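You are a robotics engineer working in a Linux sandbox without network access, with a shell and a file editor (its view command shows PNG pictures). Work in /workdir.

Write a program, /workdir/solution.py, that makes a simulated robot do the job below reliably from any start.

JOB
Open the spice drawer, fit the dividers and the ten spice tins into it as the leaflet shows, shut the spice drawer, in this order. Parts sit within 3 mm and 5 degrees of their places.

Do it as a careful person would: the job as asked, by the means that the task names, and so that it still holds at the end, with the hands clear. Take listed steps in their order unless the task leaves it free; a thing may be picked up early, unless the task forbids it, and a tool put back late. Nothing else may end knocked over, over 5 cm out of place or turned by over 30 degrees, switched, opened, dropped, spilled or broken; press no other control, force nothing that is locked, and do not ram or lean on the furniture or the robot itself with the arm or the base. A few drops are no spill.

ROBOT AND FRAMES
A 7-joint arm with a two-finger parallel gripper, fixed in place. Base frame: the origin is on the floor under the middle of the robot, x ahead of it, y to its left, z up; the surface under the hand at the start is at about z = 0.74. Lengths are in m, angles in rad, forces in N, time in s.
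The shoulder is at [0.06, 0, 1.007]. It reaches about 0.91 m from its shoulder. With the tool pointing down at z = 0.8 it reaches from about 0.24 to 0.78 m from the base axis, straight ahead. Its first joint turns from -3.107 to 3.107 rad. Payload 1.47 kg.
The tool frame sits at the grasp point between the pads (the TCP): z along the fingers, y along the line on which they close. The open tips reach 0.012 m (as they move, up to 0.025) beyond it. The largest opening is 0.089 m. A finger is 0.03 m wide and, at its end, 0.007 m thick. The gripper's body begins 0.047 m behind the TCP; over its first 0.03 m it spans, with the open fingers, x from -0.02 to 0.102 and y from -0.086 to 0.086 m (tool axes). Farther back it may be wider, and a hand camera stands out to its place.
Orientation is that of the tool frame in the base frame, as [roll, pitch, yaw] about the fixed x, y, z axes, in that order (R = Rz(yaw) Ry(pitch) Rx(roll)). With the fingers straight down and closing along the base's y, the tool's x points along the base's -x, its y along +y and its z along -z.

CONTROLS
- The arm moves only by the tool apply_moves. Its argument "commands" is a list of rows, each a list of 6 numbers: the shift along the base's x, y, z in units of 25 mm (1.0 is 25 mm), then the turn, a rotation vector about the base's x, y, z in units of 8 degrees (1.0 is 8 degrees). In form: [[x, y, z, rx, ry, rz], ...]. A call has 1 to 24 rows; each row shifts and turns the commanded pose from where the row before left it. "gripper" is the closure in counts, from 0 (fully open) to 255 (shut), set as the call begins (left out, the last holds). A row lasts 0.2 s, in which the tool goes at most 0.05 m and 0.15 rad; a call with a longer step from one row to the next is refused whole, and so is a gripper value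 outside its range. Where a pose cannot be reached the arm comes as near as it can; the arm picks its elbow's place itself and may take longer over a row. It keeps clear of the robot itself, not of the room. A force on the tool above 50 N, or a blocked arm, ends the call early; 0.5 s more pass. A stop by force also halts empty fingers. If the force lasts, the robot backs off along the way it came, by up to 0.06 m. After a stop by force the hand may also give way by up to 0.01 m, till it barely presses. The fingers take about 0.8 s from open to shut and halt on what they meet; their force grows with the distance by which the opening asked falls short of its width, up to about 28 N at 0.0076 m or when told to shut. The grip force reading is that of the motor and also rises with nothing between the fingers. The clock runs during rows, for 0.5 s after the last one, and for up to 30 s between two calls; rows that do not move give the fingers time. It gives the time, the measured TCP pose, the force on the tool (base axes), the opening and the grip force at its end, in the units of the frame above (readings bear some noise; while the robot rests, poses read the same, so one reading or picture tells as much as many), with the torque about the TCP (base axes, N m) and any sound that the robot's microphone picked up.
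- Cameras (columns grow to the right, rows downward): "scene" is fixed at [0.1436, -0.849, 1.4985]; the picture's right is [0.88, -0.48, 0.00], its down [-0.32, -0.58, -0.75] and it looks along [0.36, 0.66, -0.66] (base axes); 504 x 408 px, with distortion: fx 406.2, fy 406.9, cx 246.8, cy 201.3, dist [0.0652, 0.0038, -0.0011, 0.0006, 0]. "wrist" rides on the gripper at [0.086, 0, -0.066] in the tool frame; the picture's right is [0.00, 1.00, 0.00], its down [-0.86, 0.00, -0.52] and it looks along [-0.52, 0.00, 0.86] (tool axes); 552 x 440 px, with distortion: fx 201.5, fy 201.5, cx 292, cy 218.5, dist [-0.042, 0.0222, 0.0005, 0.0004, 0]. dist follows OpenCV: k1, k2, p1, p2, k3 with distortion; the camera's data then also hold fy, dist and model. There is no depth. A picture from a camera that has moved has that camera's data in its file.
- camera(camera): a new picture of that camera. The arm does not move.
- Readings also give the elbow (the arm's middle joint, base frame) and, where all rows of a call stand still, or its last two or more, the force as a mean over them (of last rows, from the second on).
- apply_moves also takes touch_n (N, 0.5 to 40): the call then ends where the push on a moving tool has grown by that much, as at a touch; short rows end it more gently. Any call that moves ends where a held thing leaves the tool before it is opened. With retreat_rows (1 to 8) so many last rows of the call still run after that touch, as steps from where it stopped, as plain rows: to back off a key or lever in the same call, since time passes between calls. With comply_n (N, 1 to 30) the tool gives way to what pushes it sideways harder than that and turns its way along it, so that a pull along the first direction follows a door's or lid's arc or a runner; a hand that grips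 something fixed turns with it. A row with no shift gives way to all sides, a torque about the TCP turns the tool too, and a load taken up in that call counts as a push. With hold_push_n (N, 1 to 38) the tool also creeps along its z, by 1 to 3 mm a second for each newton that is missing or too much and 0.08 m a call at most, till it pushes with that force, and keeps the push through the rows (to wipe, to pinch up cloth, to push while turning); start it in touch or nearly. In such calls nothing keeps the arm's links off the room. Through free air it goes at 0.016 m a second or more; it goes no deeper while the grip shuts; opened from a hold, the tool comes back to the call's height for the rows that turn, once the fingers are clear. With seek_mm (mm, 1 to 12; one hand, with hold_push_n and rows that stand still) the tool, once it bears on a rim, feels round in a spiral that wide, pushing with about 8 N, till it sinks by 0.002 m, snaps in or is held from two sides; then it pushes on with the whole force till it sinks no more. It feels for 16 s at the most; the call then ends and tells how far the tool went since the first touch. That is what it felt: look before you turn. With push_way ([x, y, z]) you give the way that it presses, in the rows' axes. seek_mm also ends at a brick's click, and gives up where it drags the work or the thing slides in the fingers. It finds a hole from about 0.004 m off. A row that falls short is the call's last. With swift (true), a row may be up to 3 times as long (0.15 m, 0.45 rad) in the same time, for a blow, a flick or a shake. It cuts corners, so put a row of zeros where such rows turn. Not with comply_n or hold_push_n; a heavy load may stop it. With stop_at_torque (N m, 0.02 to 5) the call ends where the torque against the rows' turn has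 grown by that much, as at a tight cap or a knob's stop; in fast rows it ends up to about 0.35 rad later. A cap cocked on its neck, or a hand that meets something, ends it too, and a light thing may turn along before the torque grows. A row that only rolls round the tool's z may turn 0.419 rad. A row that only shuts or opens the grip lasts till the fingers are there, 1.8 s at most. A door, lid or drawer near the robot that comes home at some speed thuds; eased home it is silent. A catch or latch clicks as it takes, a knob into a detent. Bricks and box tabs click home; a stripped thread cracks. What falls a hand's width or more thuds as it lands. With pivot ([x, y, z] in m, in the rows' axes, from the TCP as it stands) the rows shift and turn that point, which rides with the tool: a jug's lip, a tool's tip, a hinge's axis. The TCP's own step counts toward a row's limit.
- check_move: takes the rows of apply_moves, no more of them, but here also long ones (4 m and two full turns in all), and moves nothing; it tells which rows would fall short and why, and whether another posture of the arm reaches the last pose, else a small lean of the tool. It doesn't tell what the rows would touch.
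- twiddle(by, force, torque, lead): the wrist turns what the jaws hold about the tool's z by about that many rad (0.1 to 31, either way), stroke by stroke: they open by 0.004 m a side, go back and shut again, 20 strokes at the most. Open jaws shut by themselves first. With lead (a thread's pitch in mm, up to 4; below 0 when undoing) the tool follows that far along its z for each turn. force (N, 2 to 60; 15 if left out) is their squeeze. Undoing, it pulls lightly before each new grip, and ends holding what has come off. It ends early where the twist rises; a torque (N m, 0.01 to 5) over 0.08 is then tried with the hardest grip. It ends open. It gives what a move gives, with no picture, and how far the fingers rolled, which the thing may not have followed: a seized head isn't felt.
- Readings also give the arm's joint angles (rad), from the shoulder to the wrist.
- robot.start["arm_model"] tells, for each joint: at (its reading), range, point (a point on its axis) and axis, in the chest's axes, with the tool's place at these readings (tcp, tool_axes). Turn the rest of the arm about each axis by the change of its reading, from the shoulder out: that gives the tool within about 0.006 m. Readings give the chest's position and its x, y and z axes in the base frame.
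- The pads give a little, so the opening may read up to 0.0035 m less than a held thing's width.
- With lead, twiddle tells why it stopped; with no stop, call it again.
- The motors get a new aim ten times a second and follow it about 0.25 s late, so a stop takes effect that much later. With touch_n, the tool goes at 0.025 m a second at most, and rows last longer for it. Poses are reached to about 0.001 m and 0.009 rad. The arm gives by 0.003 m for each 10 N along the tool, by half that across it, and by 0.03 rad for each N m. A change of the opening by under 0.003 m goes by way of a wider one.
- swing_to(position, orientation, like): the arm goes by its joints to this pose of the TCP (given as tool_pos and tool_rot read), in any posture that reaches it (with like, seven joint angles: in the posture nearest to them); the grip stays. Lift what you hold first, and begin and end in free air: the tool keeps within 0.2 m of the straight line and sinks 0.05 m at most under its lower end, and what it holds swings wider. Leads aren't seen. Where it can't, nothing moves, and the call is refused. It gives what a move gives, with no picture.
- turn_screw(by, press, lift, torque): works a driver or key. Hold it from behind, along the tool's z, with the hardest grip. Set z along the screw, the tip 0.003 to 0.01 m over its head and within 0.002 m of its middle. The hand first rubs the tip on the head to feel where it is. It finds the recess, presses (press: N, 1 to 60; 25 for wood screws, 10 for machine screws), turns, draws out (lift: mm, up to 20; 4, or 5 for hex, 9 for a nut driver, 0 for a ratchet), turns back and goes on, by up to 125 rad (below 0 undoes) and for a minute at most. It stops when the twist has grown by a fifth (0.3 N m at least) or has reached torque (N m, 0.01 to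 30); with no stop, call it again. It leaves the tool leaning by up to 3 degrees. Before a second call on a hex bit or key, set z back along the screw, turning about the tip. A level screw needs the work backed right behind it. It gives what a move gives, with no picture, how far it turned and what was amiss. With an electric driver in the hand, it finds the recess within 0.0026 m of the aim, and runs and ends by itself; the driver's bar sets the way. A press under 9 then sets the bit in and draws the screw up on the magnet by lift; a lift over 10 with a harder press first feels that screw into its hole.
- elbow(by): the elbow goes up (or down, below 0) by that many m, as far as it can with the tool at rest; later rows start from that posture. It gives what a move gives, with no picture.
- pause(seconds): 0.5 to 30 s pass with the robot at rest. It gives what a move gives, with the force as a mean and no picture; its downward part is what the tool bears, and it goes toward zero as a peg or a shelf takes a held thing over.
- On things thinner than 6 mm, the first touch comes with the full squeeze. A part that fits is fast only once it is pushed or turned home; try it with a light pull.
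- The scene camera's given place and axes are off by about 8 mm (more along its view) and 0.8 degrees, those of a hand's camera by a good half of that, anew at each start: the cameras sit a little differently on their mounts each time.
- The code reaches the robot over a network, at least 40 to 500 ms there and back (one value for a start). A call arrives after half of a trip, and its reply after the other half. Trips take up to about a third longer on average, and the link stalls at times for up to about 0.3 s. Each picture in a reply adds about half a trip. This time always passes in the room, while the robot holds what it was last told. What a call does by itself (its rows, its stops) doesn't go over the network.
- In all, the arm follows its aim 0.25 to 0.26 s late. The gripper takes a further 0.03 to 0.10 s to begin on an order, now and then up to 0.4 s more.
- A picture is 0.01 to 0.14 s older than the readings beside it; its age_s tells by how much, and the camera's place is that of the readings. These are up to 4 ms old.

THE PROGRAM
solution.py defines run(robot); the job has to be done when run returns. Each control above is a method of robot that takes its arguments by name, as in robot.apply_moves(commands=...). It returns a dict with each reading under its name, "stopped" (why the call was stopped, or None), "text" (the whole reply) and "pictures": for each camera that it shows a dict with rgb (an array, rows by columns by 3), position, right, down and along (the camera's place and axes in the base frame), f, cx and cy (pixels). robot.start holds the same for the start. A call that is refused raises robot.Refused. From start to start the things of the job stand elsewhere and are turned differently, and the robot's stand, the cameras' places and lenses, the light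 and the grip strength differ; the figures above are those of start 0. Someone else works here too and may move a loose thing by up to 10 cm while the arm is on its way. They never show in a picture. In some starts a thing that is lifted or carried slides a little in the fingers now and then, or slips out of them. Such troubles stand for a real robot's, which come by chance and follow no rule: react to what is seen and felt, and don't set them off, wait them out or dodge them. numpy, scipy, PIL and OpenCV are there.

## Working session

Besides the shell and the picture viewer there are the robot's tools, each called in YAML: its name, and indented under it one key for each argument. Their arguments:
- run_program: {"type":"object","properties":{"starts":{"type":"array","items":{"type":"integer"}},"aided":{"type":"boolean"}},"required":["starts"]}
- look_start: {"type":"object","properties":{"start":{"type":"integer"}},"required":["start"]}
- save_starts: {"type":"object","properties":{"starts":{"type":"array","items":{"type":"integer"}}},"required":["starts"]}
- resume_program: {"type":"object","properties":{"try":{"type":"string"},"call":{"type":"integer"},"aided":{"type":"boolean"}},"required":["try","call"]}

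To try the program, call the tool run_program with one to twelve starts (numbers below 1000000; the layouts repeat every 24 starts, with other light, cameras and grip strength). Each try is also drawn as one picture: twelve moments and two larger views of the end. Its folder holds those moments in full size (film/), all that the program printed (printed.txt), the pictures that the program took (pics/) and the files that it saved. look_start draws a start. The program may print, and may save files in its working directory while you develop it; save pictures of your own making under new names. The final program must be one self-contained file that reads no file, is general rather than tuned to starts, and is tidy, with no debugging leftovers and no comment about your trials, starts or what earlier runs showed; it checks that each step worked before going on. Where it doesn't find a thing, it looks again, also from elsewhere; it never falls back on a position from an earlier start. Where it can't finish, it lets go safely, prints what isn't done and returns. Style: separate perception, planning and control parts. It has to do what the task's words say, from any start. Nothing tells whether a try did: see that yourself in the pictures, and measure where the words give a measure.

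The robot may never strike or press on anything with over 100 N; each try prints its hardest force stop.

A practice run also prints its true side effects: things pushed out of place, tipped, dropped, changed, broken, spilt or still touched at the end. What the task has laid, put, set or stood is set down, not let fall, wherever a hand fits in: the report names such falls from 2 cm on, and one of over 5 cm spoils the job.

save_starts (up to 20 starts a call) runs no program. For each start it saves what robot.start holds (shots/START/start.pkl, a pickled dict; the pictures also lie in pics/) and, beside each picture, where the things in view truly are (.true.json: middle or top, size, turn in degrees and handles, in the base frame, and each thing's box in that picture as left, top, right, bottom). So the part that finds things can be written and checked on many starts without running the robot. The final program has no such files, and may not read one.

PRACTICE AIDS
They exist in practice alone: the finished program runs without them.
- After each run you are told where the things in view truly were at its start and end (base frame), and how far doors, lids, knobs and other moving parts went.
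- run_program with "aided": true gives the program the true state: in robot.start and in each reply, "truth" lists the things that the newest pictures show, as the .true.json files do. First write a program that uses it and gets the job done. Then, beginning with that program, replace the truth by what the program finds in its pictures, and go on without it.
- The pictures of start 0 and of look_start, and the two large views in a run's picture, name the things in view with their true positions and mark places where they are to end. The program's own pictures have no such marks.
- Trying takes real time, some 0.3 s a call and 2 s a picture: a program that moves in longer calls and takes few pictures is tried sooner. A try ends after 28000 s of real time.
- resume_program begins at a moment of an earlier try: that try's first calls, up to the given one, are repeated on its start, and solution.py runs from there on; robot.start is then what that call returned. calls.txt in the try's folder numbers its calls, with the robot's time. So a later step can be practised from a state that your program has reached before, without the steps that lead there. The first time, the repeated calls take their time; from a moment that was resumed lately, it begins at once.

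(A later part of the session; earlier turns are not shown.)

```bash
cd /workdir && ls runs/009_start46 runs/009_start46/pics | head -60 && cut -c1-260 runs/009_start46/dev.txt | sed -n 1,140p
```

```text
runs/009_start46:
calls.txt
dev.txt
film
film.png
pics
printed.txt
rec.pkl
solution.py
state_151.txt
state_183.txt
state_33.txt
state_59.txt
state_94.txt

runs/009_start46/pics:
000_scene.json
000_scene.png
000_wrist.json
000_wrist.png
005_wrist.json
005_wrist.png
008_wrist.json
008_wrist.png
010_wrist.json
010_wrist.png
013_wrist.json
013_wrist.png
016_wrist.json
016_wrist.png
018_wrist.json
018_wrist.png
021_wrist.json
021_wrist.png
024_wrist.json
024_wrist.png
037_wrist.json
037_wrist.png
040_wrist.json
040_wrist.png
042_wrist.json
042_wrist.png
070_wrist.json
070_wrist.png
073_wrist.json
073_wrist.png
075_wrist.json
075_wrist.png
078_wrist.json
078_wrist.png
080_wrist.json
080_wrist.png
090_wrist.json
090_wrist.png
116_wrist.json
116_wrist.png
118_wrist.json
118_wrist.png
125_wrist.json
125_wrist.png
> survey  #0
  > find_cabinet  #0
    = search_cabinet P[560. 103.   0.]y0.0 1.01 (3.2s)
    > go_home  #0
      #1 t4 to [ 386.8   59.8 1135.8] err [ 0.1 -0.1  0. ] [0. 0. 0.] F[0.3, -0.1, 1.6] T[-0.03, 0.01, -0.03] w88.8 q3 -0.72 q7 -2.43 
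    > look_from -0.0200 -0.1400 1.0200 1.5708 #2
      #3 t12 to [ 540.  -37. 1020.] err [-1.  -1.9 -0.8] [-0.1  0.2 -0. ] F[-0.3, -0.3, 0.3] T[-0.02, 0.01, 0.02] w88.8 q3 -0.13 q7 1.49 
    > look_from 0.0000 0.0000 1.0000 3.1416 #4
      #5 t16 to [ 560.  103. 1000.] err [0.8 1.6 0.5] [-0.2 -0.1 -0. ] F[-0.2, 0.4, 0.6] T[0.01, -0.02, 0.02] w88.8 q3 0.04 q7 0.21 
    > look_from -0.0200 0.1400 1.0200 -1.5708 #6
      #7 t20 to [ 540.  243. 1020.] err [ 1.  -1.3 -0.5] [-0.1  0.1  0. ] F[0.0, 0.4, 0.4] T[0.02, -0.02, 0.02] w88.8 q3 0.26 q7 -1.07 
    = search_cabinet P[552.  79.   0.]y0.0 1.05 (0.3s)
    = calibrate P[556.2  80.    0. ]y-0.1 slide 0.0 sup 0.81 cam [ 1.5  0.6 -7.1  5.3 -5.6 -1.7] true [([[0.556, 0.08, 0.798]], 0.0)] (0.8s)
  > read_leaflet  #8
    > look_from -0.0300 0.2900 1.0000 -1.5708 #8
      #9 t22 to [ 526.7  370.  1000. ] err [ 1.  -1.5  1.4] [-0.1  0.1  0.1] F[-0.6, 0.1, 0.2] T[-0.02, 0.0, 0.0] w88.8 q3 0.32 q7 -0.82 
    > spot_rack . #10
      = locate_rack P[479.2 445.    0. ]y-3.6 0.82 (1.9s)
    < spot_rack True
    = read_plan ['paprika', 'basil', 'salt', 'sumac', 'curry', 'poppy seed', 'turmeric', 'pepper', 'mint', 'cinnamon'] (3.3s)
  > find_tins [paprika,basil,salt,sumac] #10
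    > look_from -0.0900 -0.0600 1.0000 3.1416 #10
      #11 t31 to [ 466.1   20.1 1000. ] err [-1.  -1.1  0. ] [ 0.3 -0.   0.1] F[0.0, -0.7, 0.3] T[-0.01, 0.01, 0.0] w88.8 q3 -0.00 q7 0.04 
    > look_from -0.0600 -0.3800 1.0000 2.5000 #12
      #13 t34 to [ 495.5 -299.9 1000. ] err [ 1.7 -2.5 -0.3] [0.  0.1 0.1] F[-0.2, 0.3, -0.6] T[-0.01, 0.03, -0.03] w88.8 q3 -0.34 q7 -0.01 
    > look_from 0.0600 -0.3600 1.0000 1.5708 #14
      #15 t36 to [ 615.5 -280.1 1000. ] err [-3.9  2.   1.3] [-0.1  0.1 -0.1] F[0.3, 0.6, 0.1] T[-0.02, -0.03, 0.01] w88.8 q3 -0.39 q7 1.00 
    = locate_tins salt err[-1.5 -1.   0. ] mint err[ 0.1 -0.4  0. ] paprika err[ 0.6 -1.7  0. ] turmeric err[-2.2 -0.3  0. ] curry err[0.2 0.6 0. ] basil err[ 1.3 -0.3  0. ] cinnamon err[-0.3 -1.   0. ] poppy seed err[ 0.5 -0.5  0. ] sumac err[ 0.3 -0.9  0. ] 
> make_way  #16
  = plan_rack_place P[479.2 445.    0. ]y-3.6 (0.1s)
  = tins_to_move ['curry'] (0.3s)
  > park_tin curry #16
    > take_tin curry . #16
      #17 t44 to [380.2 -51.4 859.2] err [ 0.2 -1.5 -0.7] [-0.   0.3 -0.1] F[0.1, -0.3, -0.1] T[-0.02, 0.03, -0.02] w63.9 q3 -0.27 q7 0.09 
      > spot_tin curry 0.1500 #17
        = locate_tins curry err[-0.3 -0.1  0. ] (0.3s)
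      < spot_tin True
      > take P[379.7 -52.1 799.2]y-9.1 0.0460 0.0640 #18
        #19 t45 to [379.7 -52.1 829.2] err [ 0.6 -0.9 -0.5] [-0.1  0.2 -0.1] F[-0.3, 0.2, -0.9] T[-0.05, -0.03, 0.02] w63.9 q3 -0.28 q7 0.08 
        #20 t47 to [379.7 -52.1 799.2] err [ 2.1 -0.3 -1. ] [-0.1  0.2 -0.1] F[-0.2, -0.1, -0.7] T[0.0, -0.01, 0.02] w63.9 q3 -0.29 q7 0.06 
        #21 t48 to [379.7 -52.1 799.2] err [ 0.9  0.5 -0.7] [-0.1  0.1 -0.1] F[-0.6, -0.5, -0.3] T[-0.03, 0.02, 0.01] w63.9 q3 -0.29 q7 0.06 
      < take True
    < take_tin P[-0.8  0.6 28.7]y-180.0
    #23 t51 to [ 376.8 -129.4  823.7] err [ 0.9 -0.9 -0.5] [ 0.1 -0.2  0.2] F[0.2, 0.3, -1.1] T[-0.02, 0.03, 0.01] w45.5 q3 -0.39 q7 0.07 curry tin in tool [-0.8  0.1 28.2] tilt 0 
    > set_tin_down curry P[ 376.8 -129.4  798.7]y-22.3 P[-0.8  0.6 28.7]y-180.0 0.0020 #23
      #24 t53 to [ 376.8 -129.4  803.7] err [ 1.1 -1.2  0.6] [ 0.1 -0.2  0.2] F[0.3, 0.3, -1.2] T[-0.04, -0.01, 0.01] w45.5 q3 -0.40 q7 0.05 curry tin in tool [-1.1 -0.1 28.3] tilt 0 
      #25 t54 to [ 377.2 -129.8  794.7] err [-0.4 -0.2  4. ] [ 0.1 -0.2  0.1] F[0.1, 0.3, -0.2] T[0.01, 0.01, -0.04] w45.5 q3 -0.40 q7 0.04 curry tin in tool [-1.2 -0.5 28.7] tilt 0 STOP stopped in row 5: the force on the tool changed by as much as was asked; 
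      #27 t56 to [ 377.1 -129.8  858.7] err [-0.6 -0.3 -1.3] [-0.2 -0.1  0.1] F[0.2, -0.7, 0.1] T[-0.03, -0.01, -0.03] w53.9 q3 -0.37 q7 0.11 
    < set_tin_down True
  > find_tins [paprika,basil,salt,sumac] #27
    > look_from -0.0900 -0.0600 1.0000 3.1416 #27
      #28 t59 to [ 466.1   20.1 1000. ] err [ 0.8 -0.8 -1.3] [-0.2  0.2 -0.1] F[-0.1, -0.2, -0.4] T[0.03, 0.01, 0.02] w88.7 q3 -0.11 q7 0.08 
    > look_from -0.0600 -0.3800 1.0000 2.5000 #29
      #30 t62 to [ 495.5 -299.9 1000. ] err [0.7 0.2 0.2] [-0.1  0.1 -0. ] F[-0.1, -0.6, -1.0] T[-0.05, 0.02, -0.02] w88.7 q3 -0.46 q7 -0.02 
    > look_from 0.0600 -0.3600 1.0000 1.5708 #31
      #32 t65 to [ 615.5 -280.1 1000. ] err [-0.7 -0.5  1.1] [ 0.   0.4 -0. ] F[0.4, 0.0, -0.9] T[0.01, -0.02, 0.02] w88.7 q3 -0.50 q7 0.96 
    = locate_tins salt err[-1.3 -0.9  0. ] mint err[ 0.5 -0.2  0. ] paprika err[ 0.6 -1.8  0. ] turmeric err[-2.  -0.3  0. ] basil err[ 1.3 -0.3  0. ] cinnamon err[-0.4 -1.2  0. ] curry err[ 0.2 -0.   0. ] poppy seed err[ 0.6 -0.5  0. ] sumac err[ 0.2 -1.1  0.
  = plan_rack_place P[479.2 445.    0. ]y-3.6 (0.1s)
  = tins_to_move [] (0.3s)
> open_drawer  #33
  > slide_drawer 0.1750 #33
    #35 t75 to [552.7  80.  895.2] err [ 3.2  0.9 -0.7] [ 0.1 -0.  -0.1] F[0.7, -0.4, 0.3] T[0.0, 0.04, -0.03] w36.4 q3 -0.08 q7 -1.17 
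    > take P[552.7  80.  805.2]y89.9 0.0140 0.0360 0.0020 #35
      #36 t76 to [552.7  80.  835.2] err [ 0.4 -0.8 -1.6] [ 0.1 -0.  -0.2] F[0.0, -1.5, 0.5] T[0.06, 0.09, 0.02] w36.4 q3 -0.14 q7 -0.99 
      #37 t78 to [552.7  80.  805.2] err [-2.8 -0.1 -0.9] [ 0.1  0.1 -0. ] F[0.2, -0.7, 0.3] T[0.03, 0.03, -0.05] w36.4 q3 -0.26 q7 -0.89 
      #38 t79 to [552.7  80.  805.2] err [-1.1  0.7 -0. ] [ 0.1  0.1 -0.1] F[-0.1, -0.2, -0.4] T[-0.02, -0.01, 0.0] w36.4 q3 -0.24 q7 -0.89 
    < take True
    #40 t85 to [385.4  80.5 805.2] err [58.7  0.3  0.6] [-0.1 -0.4  0. ] F[-0.2, -2.8, 7.5] T[0.28, 0.0, 0.14] w14.5 q3 -1.47 q7 -0.02 spice drawer in tool [-0.6 74.2 64.2] tilt None STOP stopped in row 4: the force on the tool changed by as much as was asked;
    #41 t87 to [373.4  80.5 805.2] err [63.6  0.3  0.9] [-0.3 -0.3  0. ] F[-1.7, -1.0, 0.3] T[0.05, -0.13, -0.07] w14.5 q3 -1.41 q7 -0.01 spice drawer in tool [-0.5 74.3 64.3] tilt None STOP stopped in row 7: the force on the tool changed by as much as was ask
    #43 t90 to [437.   80.5 895.4] err [-2.7 -1.3  2.8] [ 0.2 -0.   0. ] F[-0.2, 0.6, -0.3] T[-0.01, 0.0, -0.01] w36.2 q3 -0.97 q7 -0.47 
  > slide_drawer 0.1750 #43
    #44 t90 to [437.3  80.2 895.2] err [0.5 0.5 0.2] [ 0.2 -0.1 -0. ] F[0.8, 0.3, 0.3] T[-0.01, 0.01, 0.0] w36.2 q3 -0.98 q7 -0.46 
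    > take P[437.3  80.2 805.2]y89.9 0.0140 0.0360 0.0020 #44
      #45 t92 to [437.3  80.2 835.2] err [-0.1  2.7 -1.6] [ 0.1 -0.1 -0.1] F[0.2, 0.1, -0.8] T[-0.02, 0.01, -0.01] w36.2 q3 -1.21 q7 -0.24 
      #46 t92 to [437.3  80.2 835.2] err [ 0.6  0.6 -0.7] [ 0.2 -0.1 -0. ] F[-0.2, -0.4, -0.9] T[0.0, -0.03, -0.01] w36.2 q3 -1.21 q7 -0.25 
      #47 t94 to [437.3  80.2 805.2] err [ 3.5  0.8 -0.7] [ 0.1 -0.1 -0. ] F[0.5, 1.2, -0.1] T[-0.04, 0.02, -0.05] w36.2 q3 -1.44 q7 -0.02 
      #48 t95 to [437.3  80.2 805.2] err [1.1 0.  0.6] [ 0.2 -0.1 -0. ] F[0.4, -0.1, -0.8] T[0.01, 0.01, -0.01] w36.2 q3 -1.42 q7 -0.02 
    < take True
    #50 t99 to [386.   80.3 805.4] err [-1.  0.  0.] [-0.1 -0.3 -0. ] F[2.5, 0.5, 2.8] T[-0.14, -0.22, 0.06] w14.8 q3 -1.13 q7 0.01 spice drawer in tool [-0.1 73.7 63.3] tilt None 
    #51 t102 to [374.   80.3 805.4] err [ 4.4 -0.1 -0.1] [-0.  -0.2  0.1] F[0.4, 0.4, 0.3] T[-0.11, 0.02, -0.14] w14.8 q3 -1.11 q7 -0.00 spice drawer in tool [-0.2 74.4 63.3] tilt None STOP stopped in row 12: the force on the tool changed by as much as was ask
    #53 t104 to [378.4  80.3 895.4] err [ 0.3 -0.2 -5.2] [-0. -0. -0.] F[0.6, -0.3, 0.3] T[-0.01, 0.0, -0.03] w36.3 q3 -0.80 q7 -0.46 
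  > look_from -0.0700 -0.0300 0.9400 -1.5708 #53
    #54 t106 to [486.1  50.1 940. ] err [-2.2 -1.1  5.9] [0.2 0.1 0.1] F[-0.2, -0.7, 0.1] T[0.0, -0.02, 0.0] w88.5 q3 -1.28 q7 -1.03 
  > look_from -0.0900 0.0000 0.9300 3.1416 #55
    #56 t110 to [466.2  80.1 930. ] err [ 0.2  2.8 -1.7] [-0.1  0.  -0. ] F[0.1, 0.3, 0.2] T[-0.02, 0.0, -0.04] w88.5 q3 -1.01 q7 0.41 
  > look_from -0.0700 0.0300 0.9400 1.5708 #57
    #58 t114 to [486.2 110.1 940. ] err [ 1.1 -0.6  0.2] [-0.2 -0.1  0.1] F[-0.7, -0.8, -0.3] T[0.0, 0.01, 0.0] w88.5 q3 -0.76 q7 1.88 
  = calibrate P[556.2  80.6   0. ]y0.2 slide 175.6 sup 0.85 cam [ 0.8  1.  -6.   5.2 -3.7 -4.9] true [([[0.381, 0.08, 0.798]], 0.175)] (1.6s)
> fit_dividers  #59
  > fit_divider 0 #59
    > take_divider 4 #59
      #60 t119 to [484.5 528.9 856.7] err [ 1.8 -2.1 -0.6] [0.1 0.2 0.1] F[-0.6, 0.6, -0.8] T[0.01, 0.03, 0.01] w28.4 q3 -0.35 q7 0.82 
      > spot_rack . P[479.2 445.    0. ]y-3.6 #61
        = locate_rack P[478.7 443.7   0. ]y-3.5 0.64 (0.8s)
      < spot_rack True
      = fit_standing_divider moved [-7.9  0.4  0. ] -0.0 sup 0.99 err[-8.1  0.4  0. ] (0.1s)
    > take_divider 4 #61
      #62 t121 to [483.8 527.5 856.7] err [ 0.6 -0.1  0.2] [ 0.2  0.  -0. ] F[1.2, 0.2, 0.9] T[-0.03, 0.0, 0.04] w28.4 q3 -0.35 q7 0.82 
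      > spot_rack . P[478.7 443.7   0. ]y-3.5 #63
        = locate_rack P[478.6 443.5   0. ]y-3.5 0.65 (0.8s)
      < spot_rack True
      = fit_standing_divider moved [0.2 0.4 0. ] 0.0 sup 0.96 err[-0.1 -0.3  0. ] (0.1s)
      > take P[483.9 527.7 796.7]y-3.5 0.0060 0.0280 #63
        #64 t123 to [483.9 527.7 826.7] err [-0.5 -2.5 -1.4] [ 0.1  0.2 -0. ] F[-0.1, -0.7, -1.0] T[0.0, -0.03, 0.0] w28.4 q3 -0.34 q7 0.81 
        #65 t124 to [483.9 527.7 826.7] err [0.8 0.8 0.3] [ 0.2  0.  -0. ] F[0.3, 1.0, 1.2] T[-0.06, 0.03, 0.0] w28.4 q3 -0.34 q7 0.82 
        #66 t126 to [483.9 527.7 796.7] err [-2.   1.4  1.5] [ 0.2  0.  -0. ] F[0.0, 0.0, 0.3] T[0.0, 0.02, 0.02] w28.4 q3 -0.32 q7 0.81 
        #67 t127 to [483.9 527.7 796.7] err [0.5 0.8 0. ] [ 0.2  0.  -0. ] F[-0.6, -1.2, -0.4] T[0.01, 0.0, -0.03] w28.4 q3 -0.32 q7 0.81 
      < take True
    < take_divider P[-0.3  0.8 28.7]y180.0
    #69 t129 to [484.  527.9 821.7] err [1.  1.1 0.7] [ 0.2  0.  -0. ] F[0.1, -0.6, -0.6] T[0.01, 0.02, 0.01] w6.1 q3 -0.33 q7 0.82 long divider in tool [ 0.   0.1 28.4] tilt 0 
    > insert_divider 0 P[-0.3  0.8 28.7]y180.0 #69
      #70 t134 to [505.8  80.  894.7] err [ 0.6 -1.1 -0.3] [0.2 0.  0.1] F[-0.1, -0.4, -0.6] T[0.02, 0.01, 0.0] w6.1 q3 -0.82 q7 1.70 long divider in tool [ 0.   0.4 28.4] tilt 0 
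      > see_held_divider P[-0.3  0.8 28.7]y180.0 0.3130 #70
        = fit_held moved [-0.5 -0.9  0.8] [ 0.  -0.6  0.1] sup 1.00 err[ 0.7 -0.3  0.9] (0.1s)
        > check_slide . [<<run_path>.Box object at 0x7fd22760cd10>] #71
          = measure_slide 175.62 sup 0.85 n 271 true [0.175] (0.1s)
          = measure_slide 167.68 sup 0.38 n 267 true [0.175] (0.1s)
          = measure_slide 163.62 sup 0.26 n 268 true [0.175] (0.1s)
      < see_held_divider P[ 0.1 -0.1 27.9]y179.9
      #72 t136 to [504.9  80.8 860.4] err [ 1.4 -0.  -0.1] [ 0.2  0.  -0.2] F[-0.2, 0.3, -0.4] T[0.01, -0.02, -0.03] w6.1 q3 -0.91 q7 1.64 long divider in tool [ 0.6  0.3 28.3] tilt 1 
      #73 t138 to [504.9  80.8 852.4] err [-0.1  0.7  4.3] [ 0.3 -0.1 -0.2] F[-0.5, -0.9, -1.5] T[0.03, -0.05, -0.04] w6.1 q3 -0.91 q7 1.63 long divider in tool [ 0.4 -0.1 28.7] tilt 0 STOP stopped in row 6: the force on the tool changed by as much as was aske
      > caught_end P[ 0.1 -0.1 27.9]y179.9 #73
        #74 t139 to [505.1  80.9 855.7] err [-1.3  0.4 -0.5] [ 0.2  0.  -0.1] F[-0.4, -0.1, -0.2] T[-0.02, 0.0, -0.02] w6.1 q3 -0.91 q7 1.63 long divider in tool [ 0.2 -0.2 28.2] tilt 0 
      < caught_end .
      #75 t140 to [504.7  81.  860.4] err [-0.4  0.6  0.3] [ 0.2 -0.1 -0.2] F[-0.7, 0.2, 0.0] T[0.01, 0.02, -0.01] w6.1 q3 -0.91 q7 1.64 long divider in tool [ 0.5  0.4 28.7] tilt 0 
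      #76 t140 to [504.9  81.7 860.4] err [ 0.6 -0.1  0. ] [ 0.2  0.  -0.2] F[0.7, 0.4, -0.6] T[0.0, 0.0, 0.02] w6.1 q3 -0.91 q7 1.64 long divider in tool [ 0.4  0.5 28.4] tilt 1 
      #77 t142 to [504.9  81.7 852.4] err [0.5 0.6 5.5] [ 0.4 -0.1 -0.2] F[-0.4, -0.4, 0.0] T[0.06, 0.01, 0.02] w6.1 q3 -0.90 q7 1.63 long divider in tool [ 0.2  0.5 28.9] tilt 0 STOP stopped in row 7: the force on the tool changed by as much as was asked; the
      > caught_end P[ 0.1 -0.1 27.9]y179.9 #77
        #78 t143 to [505.   81.8 856.9] err [0.6 0.5 1. ] [ 0.2  0.2 -0.2] F[-0.1, 0.1, 1.6] T[0.38, -0.01, -0.01] w6.1 q3 -0.90 q7 1.63 long divider in tool [ 0.2 -0.4 28.9] tilt 0 
      < caught_end .
      #79 t144 to [505.2  81.9 860.4] err [-0.2  0.3 -1.2] [-0.4  0.3 -0. ] F[0.1, -0.1, 0.1] T[0.05, 0.0, 0.01] w6.1 q3 -0.90 q7 1.65 long divider in tool [-0.3 -0.1 28.2] tilt 1 
      #80 t145 to [504.9  80.8 860.4] err [ 0.7  0.6 -0.3] [-0.3  0.2 -0.2] F[0.4, 0.3, 0.2] T[0.03, 0.0, -0.01] w6.1 q3 -0.91 q7 1.65 long divider in tool [-0.1 -0.4 29.1] tilt 1 
      #81 t148 to [504.9  80.8 852.4] err [-0.3 -0.8  1.8] [-0.3 -0.2 -0.1] F[0.7, 0.6, 0.6] T[-0.08, -0.03, 0.02] w6.1 q3 -0.90 q7 1.64 long divider in tool [ 0.5 -0.2 29.2] tilt 1 STOP stopped in row 10: the force on the tool changed by as much as was asked;
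      > caught_end P[ 0.1 -0.1 27.9]y179.9 #81
        #82 t148 to [504.9  80.7 853.2] err [ 0.2 -0.6  0.5] [-0.3  0.1 -0.2] F[-0.2, 0.4, 3.0] T[-0.33, 0.04, -0.06] w6.1 q3 -0.90 q7 1.64 long divider in tool [ 0.6  0.1 28.7] tilt 1 
      < caught_end .
      #83 t149 to [504.9  80.7 860.4] err [-1.6 -0.5  0. ] [ 0.3  0.1 -0.1] F[-0.3, -0.5, -1.0] T[0.01, 0.0, -0.02] w6.1 q3 -0.91 q7 1.64 long divider in tool [ 0.  -0.7 28.4] tilt 1 
      #84 t150 to [504.9  81.7 860.4] err [ 0.7 -0.2 -0.1] [ 0.1  0.  -0.1] F[0.5, 1.0, -0.7] T[0.0, 0.01, 0.03] w6.1 q3 -0.90 q7 1.64 long divider in tool [ 0.2  0.6 28.3] tilt 1 
      #85 t152 to [504.9  81.7 852.4] err [-0.  -0.4  5.4] [ 0.2 -0.2 -0.1] F[-0.2, -0.7, -0.9] T[0.0, 0.04, 0.01] w6.1 q3 -0.90 q7 1.64 long divider in tool [ 0.1  0.1 28.8] tilt 1 STOP stopped in row 6: the force on the tool changed by as much as was asked; 
      > caught_end P[ 0.1 -0.1 27.9]y179.9 #85
```

```bash
cd /workdir && cut -c1-230 runs/009_start46/dev.txt | sed -n 140,300p
```

```text
      > caught_end P[ 0.1 -0.1 27.9]y179.9 #85
        #86 t152 to [505.   81.7 856.8] err [ 0.7 -0.2  0.4] [-0.1  0.2 -0.2] F[0.1, -1.5, 0.4] T[0.01, -0.01, 0.04] w6.1 q3 -0.90 q7 1.63 long divider in tool [ 0.2 -0.3 28.2] tilt 1 
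      < caught_end .
      #87 t153 to [505.1  81.6 860.4] err [ 0.8 -0.1 -0.2] [-0.1  0.2 -0.1] F[-0.3, -0.5, -0.3] T[0.04, -0.01, 0.01] w6.1 q3 -0.90 q7 1.64 long divider in tool [ 0.2 -0.1 29.2] tilt 1 
      #88 t154 to [504.9  80.8 860.4] err [ 1.6 -0.2  0.7] [-0.   0.2 -0.2] F[-0.6, 0.1, -0.9] T[-0.03, 0.01, 0.0] w6.1 q3 -0.90 q7 1.64 long divider in tool [ 0.3  0.5 29.1] tilt 1 
      #89 t157 to [504.9  80.8 852.4] err [ 0.3 -0.  -1.6] [-0.   0.2 -0.1] F[0.2, -0.9, -0.9] T[-0.03, 0.03, -0.01] w6.1 q3 -0.89 q7 1.62 long divider in tool [-0.5  0.2 28.8] tilt 1 
      #90 t161 to [504.9  80.8 804.9] err [0.9 0.2 5.9] [ 0.5  0.1 -0.1] F[0.4, -0.8, 0.6] T[-0.02, -0.02, -0.02] w6.1 q3 -0.81 q7 1.51 long divider in tool [-0.1 -0.2 28.8] tilt 0 STOP stopped in row 16: the force on the tool cha
      #91 t162 to [504.9  80.8 804.9] err [0.9 0.2 5.9] [ 0.4 -0.1 -0.1] F[0.8, -0.4, 0.4] T[0.2, -0.04, 0.09] w6.1 q3 -0.81 q7 1.52 long divider in tool [-0.1 -0.1 28.8] tilt 0 STOP stopped in row 2: the force on the tool changed
    < insert_divider True
    #93 t164 to [505.2  80.9 880.8] err [1.  1.4 1.4] [-0.1  0.   0. ] F[-0.1, 0.5, -0.5] T[0.0, -0.01, 0.03] w18.1 q3 -0.90 q7 1.70 
    > divider_seated 0 #93
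      = fit_standing_divider moved [ 0.3 -1.3  0. ] -0.0 sup 1.00 err[ 0.4 -0.3  0. ] (0.1s)
    < divider_seated True
  > fit_divider 1 #94
    > take_divider 3 #94
      #95 t168 to [450.2 487.3 856.7] err [ 1.6 -0.8  1.6] [-0.1 -0.2  0.3] F[0.1, 0.3, 0.4] T[0.01, -0.01, 0.0] w28.0 q3 -0.37 q7 0.80 
      > spot_rack . P[478.6 443.5   0. ]y-3.5 #96
        = locate_rack P[478.9 443.6   0. ]y-3.5 0.63 (0.8s)
      < spot_rack True
      = fit_standing_divider moved [-0.   0.3  0. ] -0.0 sup 1.00 err[-0.5 -0.2  0. ] (0.1s)
      > take P[450.5 487.8 796.7]y-3.5 0.0060 0.0280 #96
        #97 t170 to [450.5 487.8 826.7] err [-0.3 -0.3 -0.5] [-0.1 -0.1  0.2] F[-0.1, -0.7, -0.4] T[-0.01, 0.0, 0.0] w28.0 q3 -0.35 q7 0.80 
        #98 t172 to [450.5 487.8 796.7] err [0.8 0.3 1.6] [-0.1 -0.2  0.2] F[-0.1, -0.2, 0.3] T[-0.01, 0.02, 0.02] w28.0 q3 -0.34 q7 0.79 
      < take True
    < take_divider P[31.7  0.5 30.1]y180.0
    #100 t175 to [450.8 487.9 822.3] err [-0.8 -0.6 -0.8] [-0.1 -0.2  0.3] F[-0.5, 0.2, -0.3] T[0.02, 0.02, 0.0] w5.7 q3 -0.34 q7 0.80 short divider in tool [30.9 -0.5 29.6] tilt 0 
    > insert_divider 1 P[31.7  0.5 30.1]y180.0 #100
      #101 t179 to [472.9 177.1 896. ] err [-1.2  0.5  0.6] [ 0.2  0.  -0.2] F[0.0, 0.3, 0.0] T[-0.01, -0.02, 0.01] w5.7 q3 -0.56 q7 0.40 short divider in tool [30.2 -0.4 29.7] tilt 0 
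      > see_held_divider P[31.7  0.5 30.1]y180.0 0.1210 #101
        = fit_held moved [ 1.  -0.7  2.6] [0.  1.5 0.1] sup 1.00 err[ 0.5 -0.2  2. ] (0.1s)
        > check_slide . [<<run_path>.Box object at 0x7fd22760c8f0>] #102
          = measure_slide 175.15 sup 0.84 n 225 true [0.1746] (0.1s)
          = measure_slide 167.77 sup 0.35 n 222 true [0.1746] (0.1s)
          = measure_slide 159.88 sup 0.42 n 225 true [0.1746] (0.1s)
      < see_held_divider P[30.7 -0.2 27.5]y179.9
place [505.2 176.7 782. ]
      #103 t181 to [474.3 177.1 861.5] err [-2.1  1.2 -1.3] [ 0.2  0.  -0.2] F[-0.6, 0.3, -0.7] T[-0.03, 0.02, 0.01] w5.7 q3 -0.55 q7 0.36 short divider in tool [30.7  0.3 29.3] tilt 0 
      #104 t183 to [474.3 177.1 846.5] err [0.2 1.2 9.6] [ 0.2  0.  -0.2] F[-0.2, 0.0, -0.4] T[0.04, -0.01, -0.03] w5.7 q3 -0.55 q7 0.35 short divider in tool [30.4  0.3 30.2] tilt 0 STOP stopped in row 7: the force on the tool ch
      > caught_end P[31.7  0.5 30.1]y180.0 #104
        #105 t184 to [473.8 177.7 855.1] err [ 0.9  0.8 -0.3] [ 0.1  0.1 -0.2] F[-0.1, 0.2, 0.7] T[-0.05, 0.01, 0.01] w5.7 q3 -0.55 q7 0.34 short divider in tool [30.2  0.5 29.9] tilt 0 
      < caught_end .
RESULT 1.0 True ends [array([ 65.2,  97.7, 806.1]), array([186.2,  97.3, 806.1])] [-1. -0.  0.] [-0.1, 0.2, 0.7] [-0.05, 0.01, 0.01]
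      {'centre': [0.473, 0.08, 0.781], 'handles': [[0.381, 0.08, 0.798]], 'now': 0.175}
      {'centre': [0.506, 0.081, 0.782], 'tilt': 0, 'foot_top_z': [0.762, 0.802]}
      {'centre': [0.505, 0.178, 0.825], 'tilt': 0, 'foot_top_z': [0.805, 0.845]}
      #106 t185 to [474.  177.9 861.5] err [-0.2  0.1 -1. ] [ 0.1 -0.  -0.2] F[0.1, 0.3, -1.2] T[0.01, 0.0, -0.01] w5.7 q3 -0.55 q7 0.35 short divider in tool [31.1  0.  29.6] tilt 0 
      #107 t186 to [475.3 177.1 861.5] err [ 0.2 -0.4 -0.8] [-0.2 -0.1  0.2] F[-0.4, -0.4, -0.5] T[0.02, 0.02, 0.04] w5.7 q3 -0.55 q7 0.35 short divider in tool [30.4 -0.2 29.9] tilt 0 
      #108 t188 to [475.3 177.1 846.5] err [0.9 0.2 9.4] [-0.1 -0.1  0.2] F[0.3, 0.5, -0.9] T[-0.03, 0.04, -0.01] w5.7 q3 -0.55 q7 0.34 short divider in tool [30.6  0.4 30.1] tilt 0 STOP stopped in row 8: the force on the tool cha
      > caught_end P[31.7  0.5 30.1]y180.0 #108
        #109 t189 to [475.5 177.1 854.9] err [ 0.8 -0.5  1.2] [-0.1 -0.1  0.2] F[-1.0, 0.4, 0.4] T[0.03, -0.01, 0.04] w5.7 q3 -0.55 q7 0.34 short divider in tool [30.6 -0.3 29.3] tilt 0 
      < caught_end .
RESULT 2.0 True ends [array([ 66.9,  96.3, 805.9]), array([187.9,  96.7, 806. ])] [1. 0. 0.] [-1.0, 0.4, 0.4] [0.03, -0.01, 0.04]
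      {'centre': [0.473, 0.08, 0.781], 'handles': [[0.381, 0.08, 0.798]], 'now': 0.1746}
      {'centre': [0.506, 0.081, 0.782], 'tilt': 0, 'foot_top_z': [0.762, 0.802]}
      {'centre': [0.507, 0.177, 0.827], 'tilt': 0, 'foot_top_z': [0.806, 0.847]}
      #110 t189 to [475.7 177.  861.5] err [ 0.4 -1.   1. ] [-0.1 -0.   0. ] F[0.0, 0.6, -0.1] T[0.03, 0.0, 0.0] w5.7 q3 -0.55 q7 0.35 short divider in tool [30.8  0.  29.7] tilt 0 
      #111 t190 to [473.3 177.1 861.5] err [-0.2  0.1  0.7] [-0.1 -0.1  0.2] F[0.0, -0.3, -0.9] T[0.01, 0.01, 0.01] w5.7 q3 -0.55 q7 0.36 short divider in tool [30.8  0.3 29.4] tilt 0 
      #112 t192 to [473.3 177.1 846.5] err [ 0.6  0.4 10.8] [-0.1 -0.1  0.1] F[1.3, -0.1, 0.2] T[0.0, -0.04, 0.01] w5.7 q3 -0.54 q7 0.35 short divider in tool [31.  -0.5 29.5] tilt 0 STOP stopped in row 8: the force on the tool ch
      > caught_end P[31.7  0.5 30.1]y180.0 #112
        #113 t193 to [473.4 177.2 856.3] err [ 0.1 -0.1  1.4] [-0.1 -0.2  0.1] F[2.0, 0.1, 0.4] T[0.01, -0.05, -0.02] w5.7 q3 -0.54 q7 0.35 short divider in tool [30.3  0.1 29.9] tilt 0 
      < caught_end .
RESULT 0 True ends [array([ 64.6,  96.5, 807.3]), array([185.6,  96.7, 807.4])] [-1. -0. -0.] [2.0, 0.1, 0.4] [0.01, -0.05, -0.02]
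      {'centre': [0.473, 0.08, 0.781], 'handles': [[0.381, 0.08, 0.798]], 'now': 0.1746}
      {'centre': [0.506, 0.081, 0.782], 'tilt': 0, 'foot_top_z': [0.762, 0.802]}
      {'centre': [0.504, 0.177, 0.828], 'tilt': 0, 'foot_top_z': [0.808, 0.848]}
      #114 t194 to [473.4 177.2 861.5] err [-0.1 -1.1  0. ] [-0.1  0.1  0.1] F[0.2, 0.1, 0.0] T[0.0, -0.02, 0.0] w5.7 q3 -0.54 q7 0.36 short divider in tool [30.6  0.1 29.6] tilt 0 
      #115 t195 to [472.3 177.1 861.5] err [ 0.6 -0.3 -0.7] [-0.1 -0.1  0.2] F[-0.4, -0.2, -0.4] T[0.02, 0.03, -0.01] w5.7 q3 -0.54 q7 0.36 short divider in tool [31.  -0.1 30. ] tilt 0 
      #116 t197 to [472.3 177.1 846.5] err [ 0.5  0.7 11.5] [-0.1 -0.1  0.2] F[0.5, -0.4, -0.3] T[0.02, 0.02, 0.01] w5.7 q3 -0.54 q7 0.35 short divider in tool [31.1 -0.1 30.2] tilt 0 STOP stopped in row 6: the force on the tool c
      > caught_end P[31.7  0.5 30.1]y180.0 #116
        #117 t198 to [472.5 177.2 857. ] err [0.  0.5 1. ] [-0.1 -0.1  0.1] F[0.6, 1.1, 2.0] T[-0.01, -0.02, -0.01] w5.7 q3 -0.54 q7 0.35 short divider in tool [30.4 -0.3 30.2] tilt 0 
      < caught_end .
RESULT -1 True ends [array([ 63.5,  96.8, 808. ]), array([184.5,  97.2, 808.1])] [-1. -0. -0.] [0.6, 1.1, 2.0] [-0.01, -0.02, -0.01]
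      {'centre': [0.473, 0.08, 0.781], 'handles': [[0.381, 0.08, 0.798]], 'now': 0.1746}
      {'centre': [0.506, 0.081, 0.782], 'tilt': 0, 'foot_top_z': [0.762, 0.802]}
      {'centre': [0.503, 0.178, 0.828], 'tilt': 0, 'foot_top_z': [0.808, 0.848]}
      #118 t199 to [472.5 177.3 861.5] err [-0.4  0.3 -1.1] [-0.1  0.1  0.2] F[0.2, 0.0, -0.4] T[0.0, 0.01, -0.01] w5.7 q3 -0.54 q7 0.36 short divider in tool [30.8 -0.3 29.5] tilt 0 
      #119 t199 to [471.3 177.1 861.5] err [-0.2  0.1  0.6] [-0.1 -0.1  0.2] F[0.3, -0.3, 0.1] T[-0.02, 0.01, 0.01] w5.7 q3 -0.54 q7 0.36 short divider in tool [30.7  0.3 30.3] tilt 0 
      #120 t201 to [471.3 177.1 846.5] err [-0.9 -0.5 11.3] [-0.1 -0.1  0.2] F[0.1, 0.0, 0.4] T[-0.01, 0.01, -0.02] w5.7 q3 -0.54 q7 0.36 short divider in tool [30.5 -0.3 30. ] tilt 0 STOP stopped in row 5: the force on the tool c
      > caught_end P[31.7  0.5 30.1]y180.0 #120
        #121 t202 to [471.1 177.  856.8] err [0.1 0.3 1. ] [-0.1 -0.1  0.1] F[0.9, 0.8, -0.2] T[-0.02, -0.01, 0.0] w5.7 q3 -0.54 q7 0.36 short divider in tool [30.6  0.3 30. ] tilt 0 
      < caught_end .
RESULT -2 True ends [array([ 61.1,  95.6, 807.8]), array([182.1,  96. , 807.9])] [-1. -0. -0.] [0.9, 0.8, -0.2] [-0.02, -0.01, 0.0]
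      {'centre': [0.473, 0.08, 0.781], 'handles': [[0.381, 0.08, 0.798]], 'now': 0.1746}
      {'centre': [0.506, 0.081, 0.782], 'tilt': 0, 'foot_top_z': [0.762, 0.802]}
      {'centre': [0.502, 0.177, 0.828], 'tilt': 0, 'foot_top_z': [0.808, 0.848]}
      #122 t203 to [471.1 177.1 861.5] err [-0.1  0.9  0. ] [-0.1 -0.   0.2] F[-0.5, -0.8, 0.3] T[0.01, -0.02, 0.0] w5.7 q3 -0.54 q7 0.36 short divider in tool [30.9  0.1 29.7] tilt 0 
      #123 t203 to [476.3 177.1 861.5] err [ 0.7 -0.1  0.2] [-0.1 -0.1  0.2] F[-0.3, -0.1, -0.2] T[-0.02, 0.02, 0.01] w5.7 q3 -0.54 q7 0.35 short divider in tool [30.9  0.1 29.9] tilt 0 
      #124 t206 to [476.3 177.1 846.5] err [ 0.2 -0.2  9.2] [-0.1 -0.1  0.2] F[0.6, 0.0, 0.1] T[-0.02, 0.0, 0.0] w5.7 q3 -0.53 q7 0.34 short divider in tool [30.4  0.  29.9] tilt 0 STOP stopped in row 10: the force on the tool cha
      > caught_end P[31.7  0.5 30.1]y180.0 #124
        #125 t207 to [476.4 177.1 854.7] err [ 0.1 -0.2  0.1] [-0.1 -0.1  0.2] F[-0.4, -0.4, 0.2] T[-0.03, -0.01, 0.0] w5.7 q3 -0.53 q7 0.34 short divider in tool [30.4  0.  30. ] tilt 0 
      < caught_end .
RESULT 3 True ends [array([ 67.2,  95.9, 805.7]), array([188.2,  96.3, 805.8])] [1. 0. 0.] [-0.4, -0.4, 0.2] [-0.03, -0.01, 0.0]
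      {'centre': [0.474, 0.08, 0.781], 'handles': [[0.382, 0.08, 0.798]], 'now': 0.174}
      {'centre': [0.507, 0.081, 0.782], 'tilt': 0, 'foot_top_z': [0.762, 0.802]}
      {'centre': [0.507, 0.177, 0.825], 'tilt': 0, 'foot_top_z': [0.805, 0.845]}
      #126 t208 to [476.4 177.1 861.5] err [0.1 0.2 0.3] [-0.1 -0.   0.1] F[0.1, 0.2, -0.1] T[-0.03, 0.03, 0.0] w5.7 q3 -0.53 q7 0.35 short divider in tool [30.4 -0.6 30. ] tilt 0 
      #127 t208 to [477.3 177.1 861.5] err [0.2 0.4 0.3] [-0.1  0.1  0.2] F[-0.5, -0.3, 0.0] T[-0.01, 0.0, -0.01] w5.7 q3 -0.53 q7 0.35 short divider in tool [30.4 -0.4 29.9] tilt 0 
      #128 t210 to [477.3 177.1 846.5] err [ 0.5 -0.7 10.3] [-0.1 -0.1  0.1] F[-0.2, -0.5, 0.1] T[0.01, 0.0, -0.01] w5.7 q3 -0.53 q7 0.34 short divider in tool [31.1 -0.6 30. ] tilt 0 STOP stopped in row 7: the force on the tool c
      > caught_end P[31.7  0.5 30.1]y180.0 #128
        #129 t211 to [477.4 177.  855.8] err [ 1.3 -0.4  0.8] [-0.2 -0.2  0.1] F[-2.2, -0.5, 2.3] T[-0.04, -0.1, -0.04] w5.7 q3 -0.53 q7 0.34 short divider in tool [30.1 -0.4 29.8] tilt 0 
      < caught_end .
RESULT 4 True ends [array([ 68.5,  95.4, 806.8]), array([189.5,  95.6, 806.9])] [1. 0. 0.] [-2.2, -0.5, 2.3] [-0.04, -0.1, -0.04]
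      {'centre': [0.475, 0.08, 0.781], 'handles': [[0.383, 0.08, 0.798]], 'now': 0.173}
      {'centre': [0.508, 0.081, 0.782], 'tilt': 0, 'foot_top_z': [0.762, 0.802]}
      {'centre': [0.509, 0.177, 0.827], 'tilt': 0, 'foot_top_z': [0.807, 0.848]}
      #130 t212 to [477.4 177.  861.5] err [-0.2 -0.8  0.7] [-0.1 -0.1  0.2] F[0.3, 0.1, -1.0] T[-0.02, -0.05, -0.02] w5.7 q3 -0.53 q7 0.35 short divider in tool [30.7  0.3 29.4] tilt 0 
      #131 t214 to [473.3 177.1 896. ] err [0.1 1.8 1.2] [-0.   0.1  0. ] F[-0.3, -0.1, -0.8] T[0.01, 0.0, 0.04] w5.7 q3 -0.52 q7 0.40 short divider in tool [30.5 -0.  30.3] tilt 0 
      > see_held_divider P[31.7  0.5 30.1]y180.0 0.1210 #131
        = fit_held moved [ 1.2 -0.7  2.4] [0.  1.4 0.1] sup 1.00 err[ 0.6 -0.4  2.6] (0.1s)
        > check_slide . [<<run_path>.Box object at 0x7fd211ccf470>] #132
          = measure_slide 173.44 sup 0.82 n 225 true [0.173] (0.1s)
          = measure_slide 173.43 sup 0.82 n 225 true [0.173] (0.1s)
          = measure_slide 165.72 sup 0.53 n 223 true [0.173] (0.1s)
      < see_held_divider P[30.6 -0.2 27.7]y179.9
      #133 t216 to [476.9 176.5 860.8] err [2.  2.  0.4] [-0.  -0.3  0.1] F[0.5, 0.3, -0.7] T[-0.02, 0.03, 0.01] w5.7 q3 -0.52 q7 0.33 short divider in tool [30.6 -0.4 29.7] tilt 1 
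      #134 t218 to [476.9 176.5 852.8] err [-0.1 -1.   3.7] [-0.  -0.2  0. ] F[-0.1, -0.4, 0.4] T[0.0, -0.01, 0.02] w5.7 q3 -0.52 q7 0.33 short divider in tool [30.7  0.5 30. ] tilt 1 STOP stopped in row 9: the force on the tool c
      > caught_end P[30.6 -0.2 27.7]y179.9 #134
        #135 t219 to [477.2 176.5 855.3] err [-0.1 -0.9  0.8] [ 0.1 -0.2  0. ] F[1.1, 0.3, 1.4] T[0.0, 0.07, -0.01] w5.7 q3 -0.51 q7 0.32 short divider in tool [30.4  0.7 29.6] tilt 1 
      < caught_end .
      #136 t220 to [477.2 176.3 860.2] err [-0.7 -1.   0. ] [ 0.1 -0.1  0. ] F[0.6, -0.1, -0.3] T[0.02, -0.03, 0.0] w5.7 q3 -0.52 q7 0.33 short divider in tool [31.   0.4 29.6] tilt 1 
      #137 t221 to [477.8 176.5 860.8] err [-0.  -0.8  0.4] [-0.  -0.2  0. ] F[-0.4, -0.1, 0.6] T[-0.02, 0.02, -0.02] w5.7 q3 -0.51 q7 0.33 short divider in tool [30.7 -0.3 29.7] tilt 1 
      #138 t223 to [477.8 176.5 852.8] err [-0.6 -0.4  3.2] [-0.  -0.2  0. ] F[0.9, -0.2, 0.0] T[-0.01, -0.02, 0.0] w5.7 q3 -0.51 q7 0.33 short divider in tool [30.3  0.1 29.5] tilt 1 STOP stopped in row 9: the force on the tool c
      > caught_end P[30.6 -0.2 27.7]y179.9 #138
        #139 t224 to [477.7 176.4 855. ] err [-0.9 -1.5  1.1] [ 0.1 -0.2  0. ] F[0.7, 0.2, 1.2] T[0.02, 0.0, 0.0] w5.7 q3 -0.51 q7 0.32 short divider in tool [30.7 -0.  29.6] tilt 1 
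      < caught_end .
      #140 t225 to [477.3 175.8 860.2] err [-0.5 -0.5 -0.2] [ 0.1 -0.1  0. ] F[-0.2, -0.2, 0.2] T[-0.03, 0.0, 0.02] w5.7 q3 -0.51 q7 0.33 short divider in tool [30.7  0.4 29.5] tilt 1 
      #141 t226 to [478.7 176.5 860.8] err [-0.6  0.6  0.3] [-0.  -0.2  0. ] F[0.8, -0.8, -0.2] T[0.02, -0.01, -0.03] w5.7 q3 -0.51 q7 0.33 short divider in tool [30.4  0.1 29.6] tilt 1 
      #142 t229 to [478.7 176.5 852.8] err [-0.2  0.1  1. ] [-0.  -0.2  0. ] F[0.4, 0.7, 0.6] T[-0.01, -0.06, -0.02] w5.7 q3 -0.51 q7 0.32 short divider in tool [31.  -0.4 29.2] tilt 1 STOP stopped in row 11: the force on the tool
      > caught_end P[30.6 -0.2 27.7]y179.9 #142
        #143 t230 to [478.7 176.5 852.8] err [-0.3  0.1  1. ] [-0.  -0.2  0. ] F[-0.4, -0.1, 0.2] T[0.01, 0.0, 0.01] w5.7 q3 -0.51 q7 0.32 short divider in tool [31.1 -0.4 29.2] tilt 1 
      < caught_end .
      #144 t230 to [478.6 176.5 860.2] err [-1.  -0.1  0.3] [-0.  0.  0.] F[-0.4, 0.0, 0.9] T[-0.02, -0.02, -0.02] w5.7 q3 -0.51 q7 0.33 short divider in tool [31.   0.4 29.9] tilt 1 
      #145 t231 to [477.8 176.5 860.8] err [ 0.2 -0.4  0.6] [-0.1  0.1  0.1] F[0.2, -0.2, 0.0] T[-0.02, 0.0, 0.01] w5.7 q3 -0.51 q7 0.33 short divider in tool [30.7  0.1 29.7] tilt 1 
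      #146 t234 to [477.8 176.5 852.8] err [ 0.8 -0.2  1.2] [-0.1  0.1  0.1] F[0.2, 1.0, -0.6] T[0.04, 0.0, -0.02] w5.7 q3 -0.50 q7 0.32 short divider in tool [31.1  0.3 29.3] tilt 1 
      #147 t238 to [477.8 176.5 805.3] err [0.3 0.1 6.5] [-0.  -0.4 -0.2] F[-0.6, -0.1, 1.7] T[0.05, -0.12, 0.02] w5.7 q3 -0.47 q7 0.27 short divider in tool [31.3 -0.4 29.4] tilt 0 STOP stopped in row 16: the force on the tool ch
      #148 t239 to [477.8 176.5 805.3] err [0.3 0.3 6.4] [-0.3 -0.4 -0.1] F[0.0, -3.8, 1.2] T[0.0, -0.17, 0.04] w5.7 q3 -0.47 q7 0.28 short divider in tool [31.3 -0.4 29.3] tilt 0 STOP stopped in row 3: the force on the tool chang
    < insert_divider True
    #150 t241 to [477.9 176.5 881.7] err [ 0.8  1.  -4. ] [-0.   0.2 -0.2] F[0.6, -0.4, -0.3] T[-0.01, 0.0, 0.01] w17.6 q3 -0.49 q7 0.35 
    > divider_seated 1 #150
      = fit_standing_divider moved [-1.2 -0.1  0. ] -0.0 sup 0.97 err[-0.9 -0.2  0. ] (0.1s)
    < divider_seated True
  > fit_divider 2 #151
    > take_divider 2 #151
      #152 t244 to [448.  445.5 856.7] err [-2.4  0.6  1.5] [0.2 0.1 0. ] F[0.3, 0.0, 0.4] T[-0.03, -0.02, -0.02] w28.2 q3 -0.29 q7 0.81 
      > spot_rack . P[478.9 443.6   0. ]y-3.5 #153
        = locate_rack P[478.8 443.7   0. ]y-3.5 0.75 (0.7s)
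      < spot_rack True
      = fit_standing_divider moved [-0.2  0.2  0. ] -0.1 sup 0.95 err[-0.4 -0.1  0. ] (0.1s)
      > take P[447.6 445.9 796.7]y-3.6 0.0060 0.0280 #153
        #154 t246 to [447.6 445.9 826.7] err [-0.5 -1.1  0.7] [0.2 0.1 0. ] F[0.4, 0.8, -0.2] T[0.01, 0.01, 0.0] w28.2 q3 -0.28 q7 0.79 
        #155 t248 to [447.6 445.9 796.7] err [ 1.4  1.2 -1. ] [0.2 0.1 0.1] F[0.0, 0.4, -0.1] T[0.02, 0.04, 0.01] w28.2 q3 -0.26 q7 0.78 
        #156 t248 to [447.6 445.9 796.7] err [ 0.5  1.1 -0.9] [0.2 0.1 0.1] F[0.2, 1.1, -1.1] T[0.0, 0.01, 0.03] w28.2 q3 -0.26 q7 0.78 
      < take True
    < take_divider P[29.8  0.8 28.5]y180.0
    #158 t251 to [447.8 446.2 821.4] err [-0.4 -0.7  1.9] [-0.1 -0.  -0. ] F[-0.1, 1.0, -0.6] T[0.02, 0.03, 0.02] w6.3 q3 -0.27 q7 0.80 short divider in tool [30.6 -0.4 28.3] tilt 0 
    > insert_divider 2 P[29.8  0.8 28.5]y180.0 #158
      #159 t255 to [477.3 113.2 894.4] err [ 1.1 -2.8  2. ] [-0.1  0.2 -0.3] F[-0.4, 0.1, -0.5] T[0.0, 0.0, 0.02] w6.3 q3 -0.49 q7 0.28 short divider in tool [30.7  0.3 28.3] tilt 0 
      > see_held_divider P[29.8  0.8 28.5]y180.0 0.1210 #159
        = fit_held moved [-0.5 -0.9  1.9] [0.  1.2 0. ] sup 1.00 err[0.  0.2 1.8] (0.1s)
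        > check_slide . [<<run_path>.Box object at 0x7fd22760c8f0>] #160
          = measure_slide 172.41 sup 0.96 n 267 true [0.1717] (0.1s)
```

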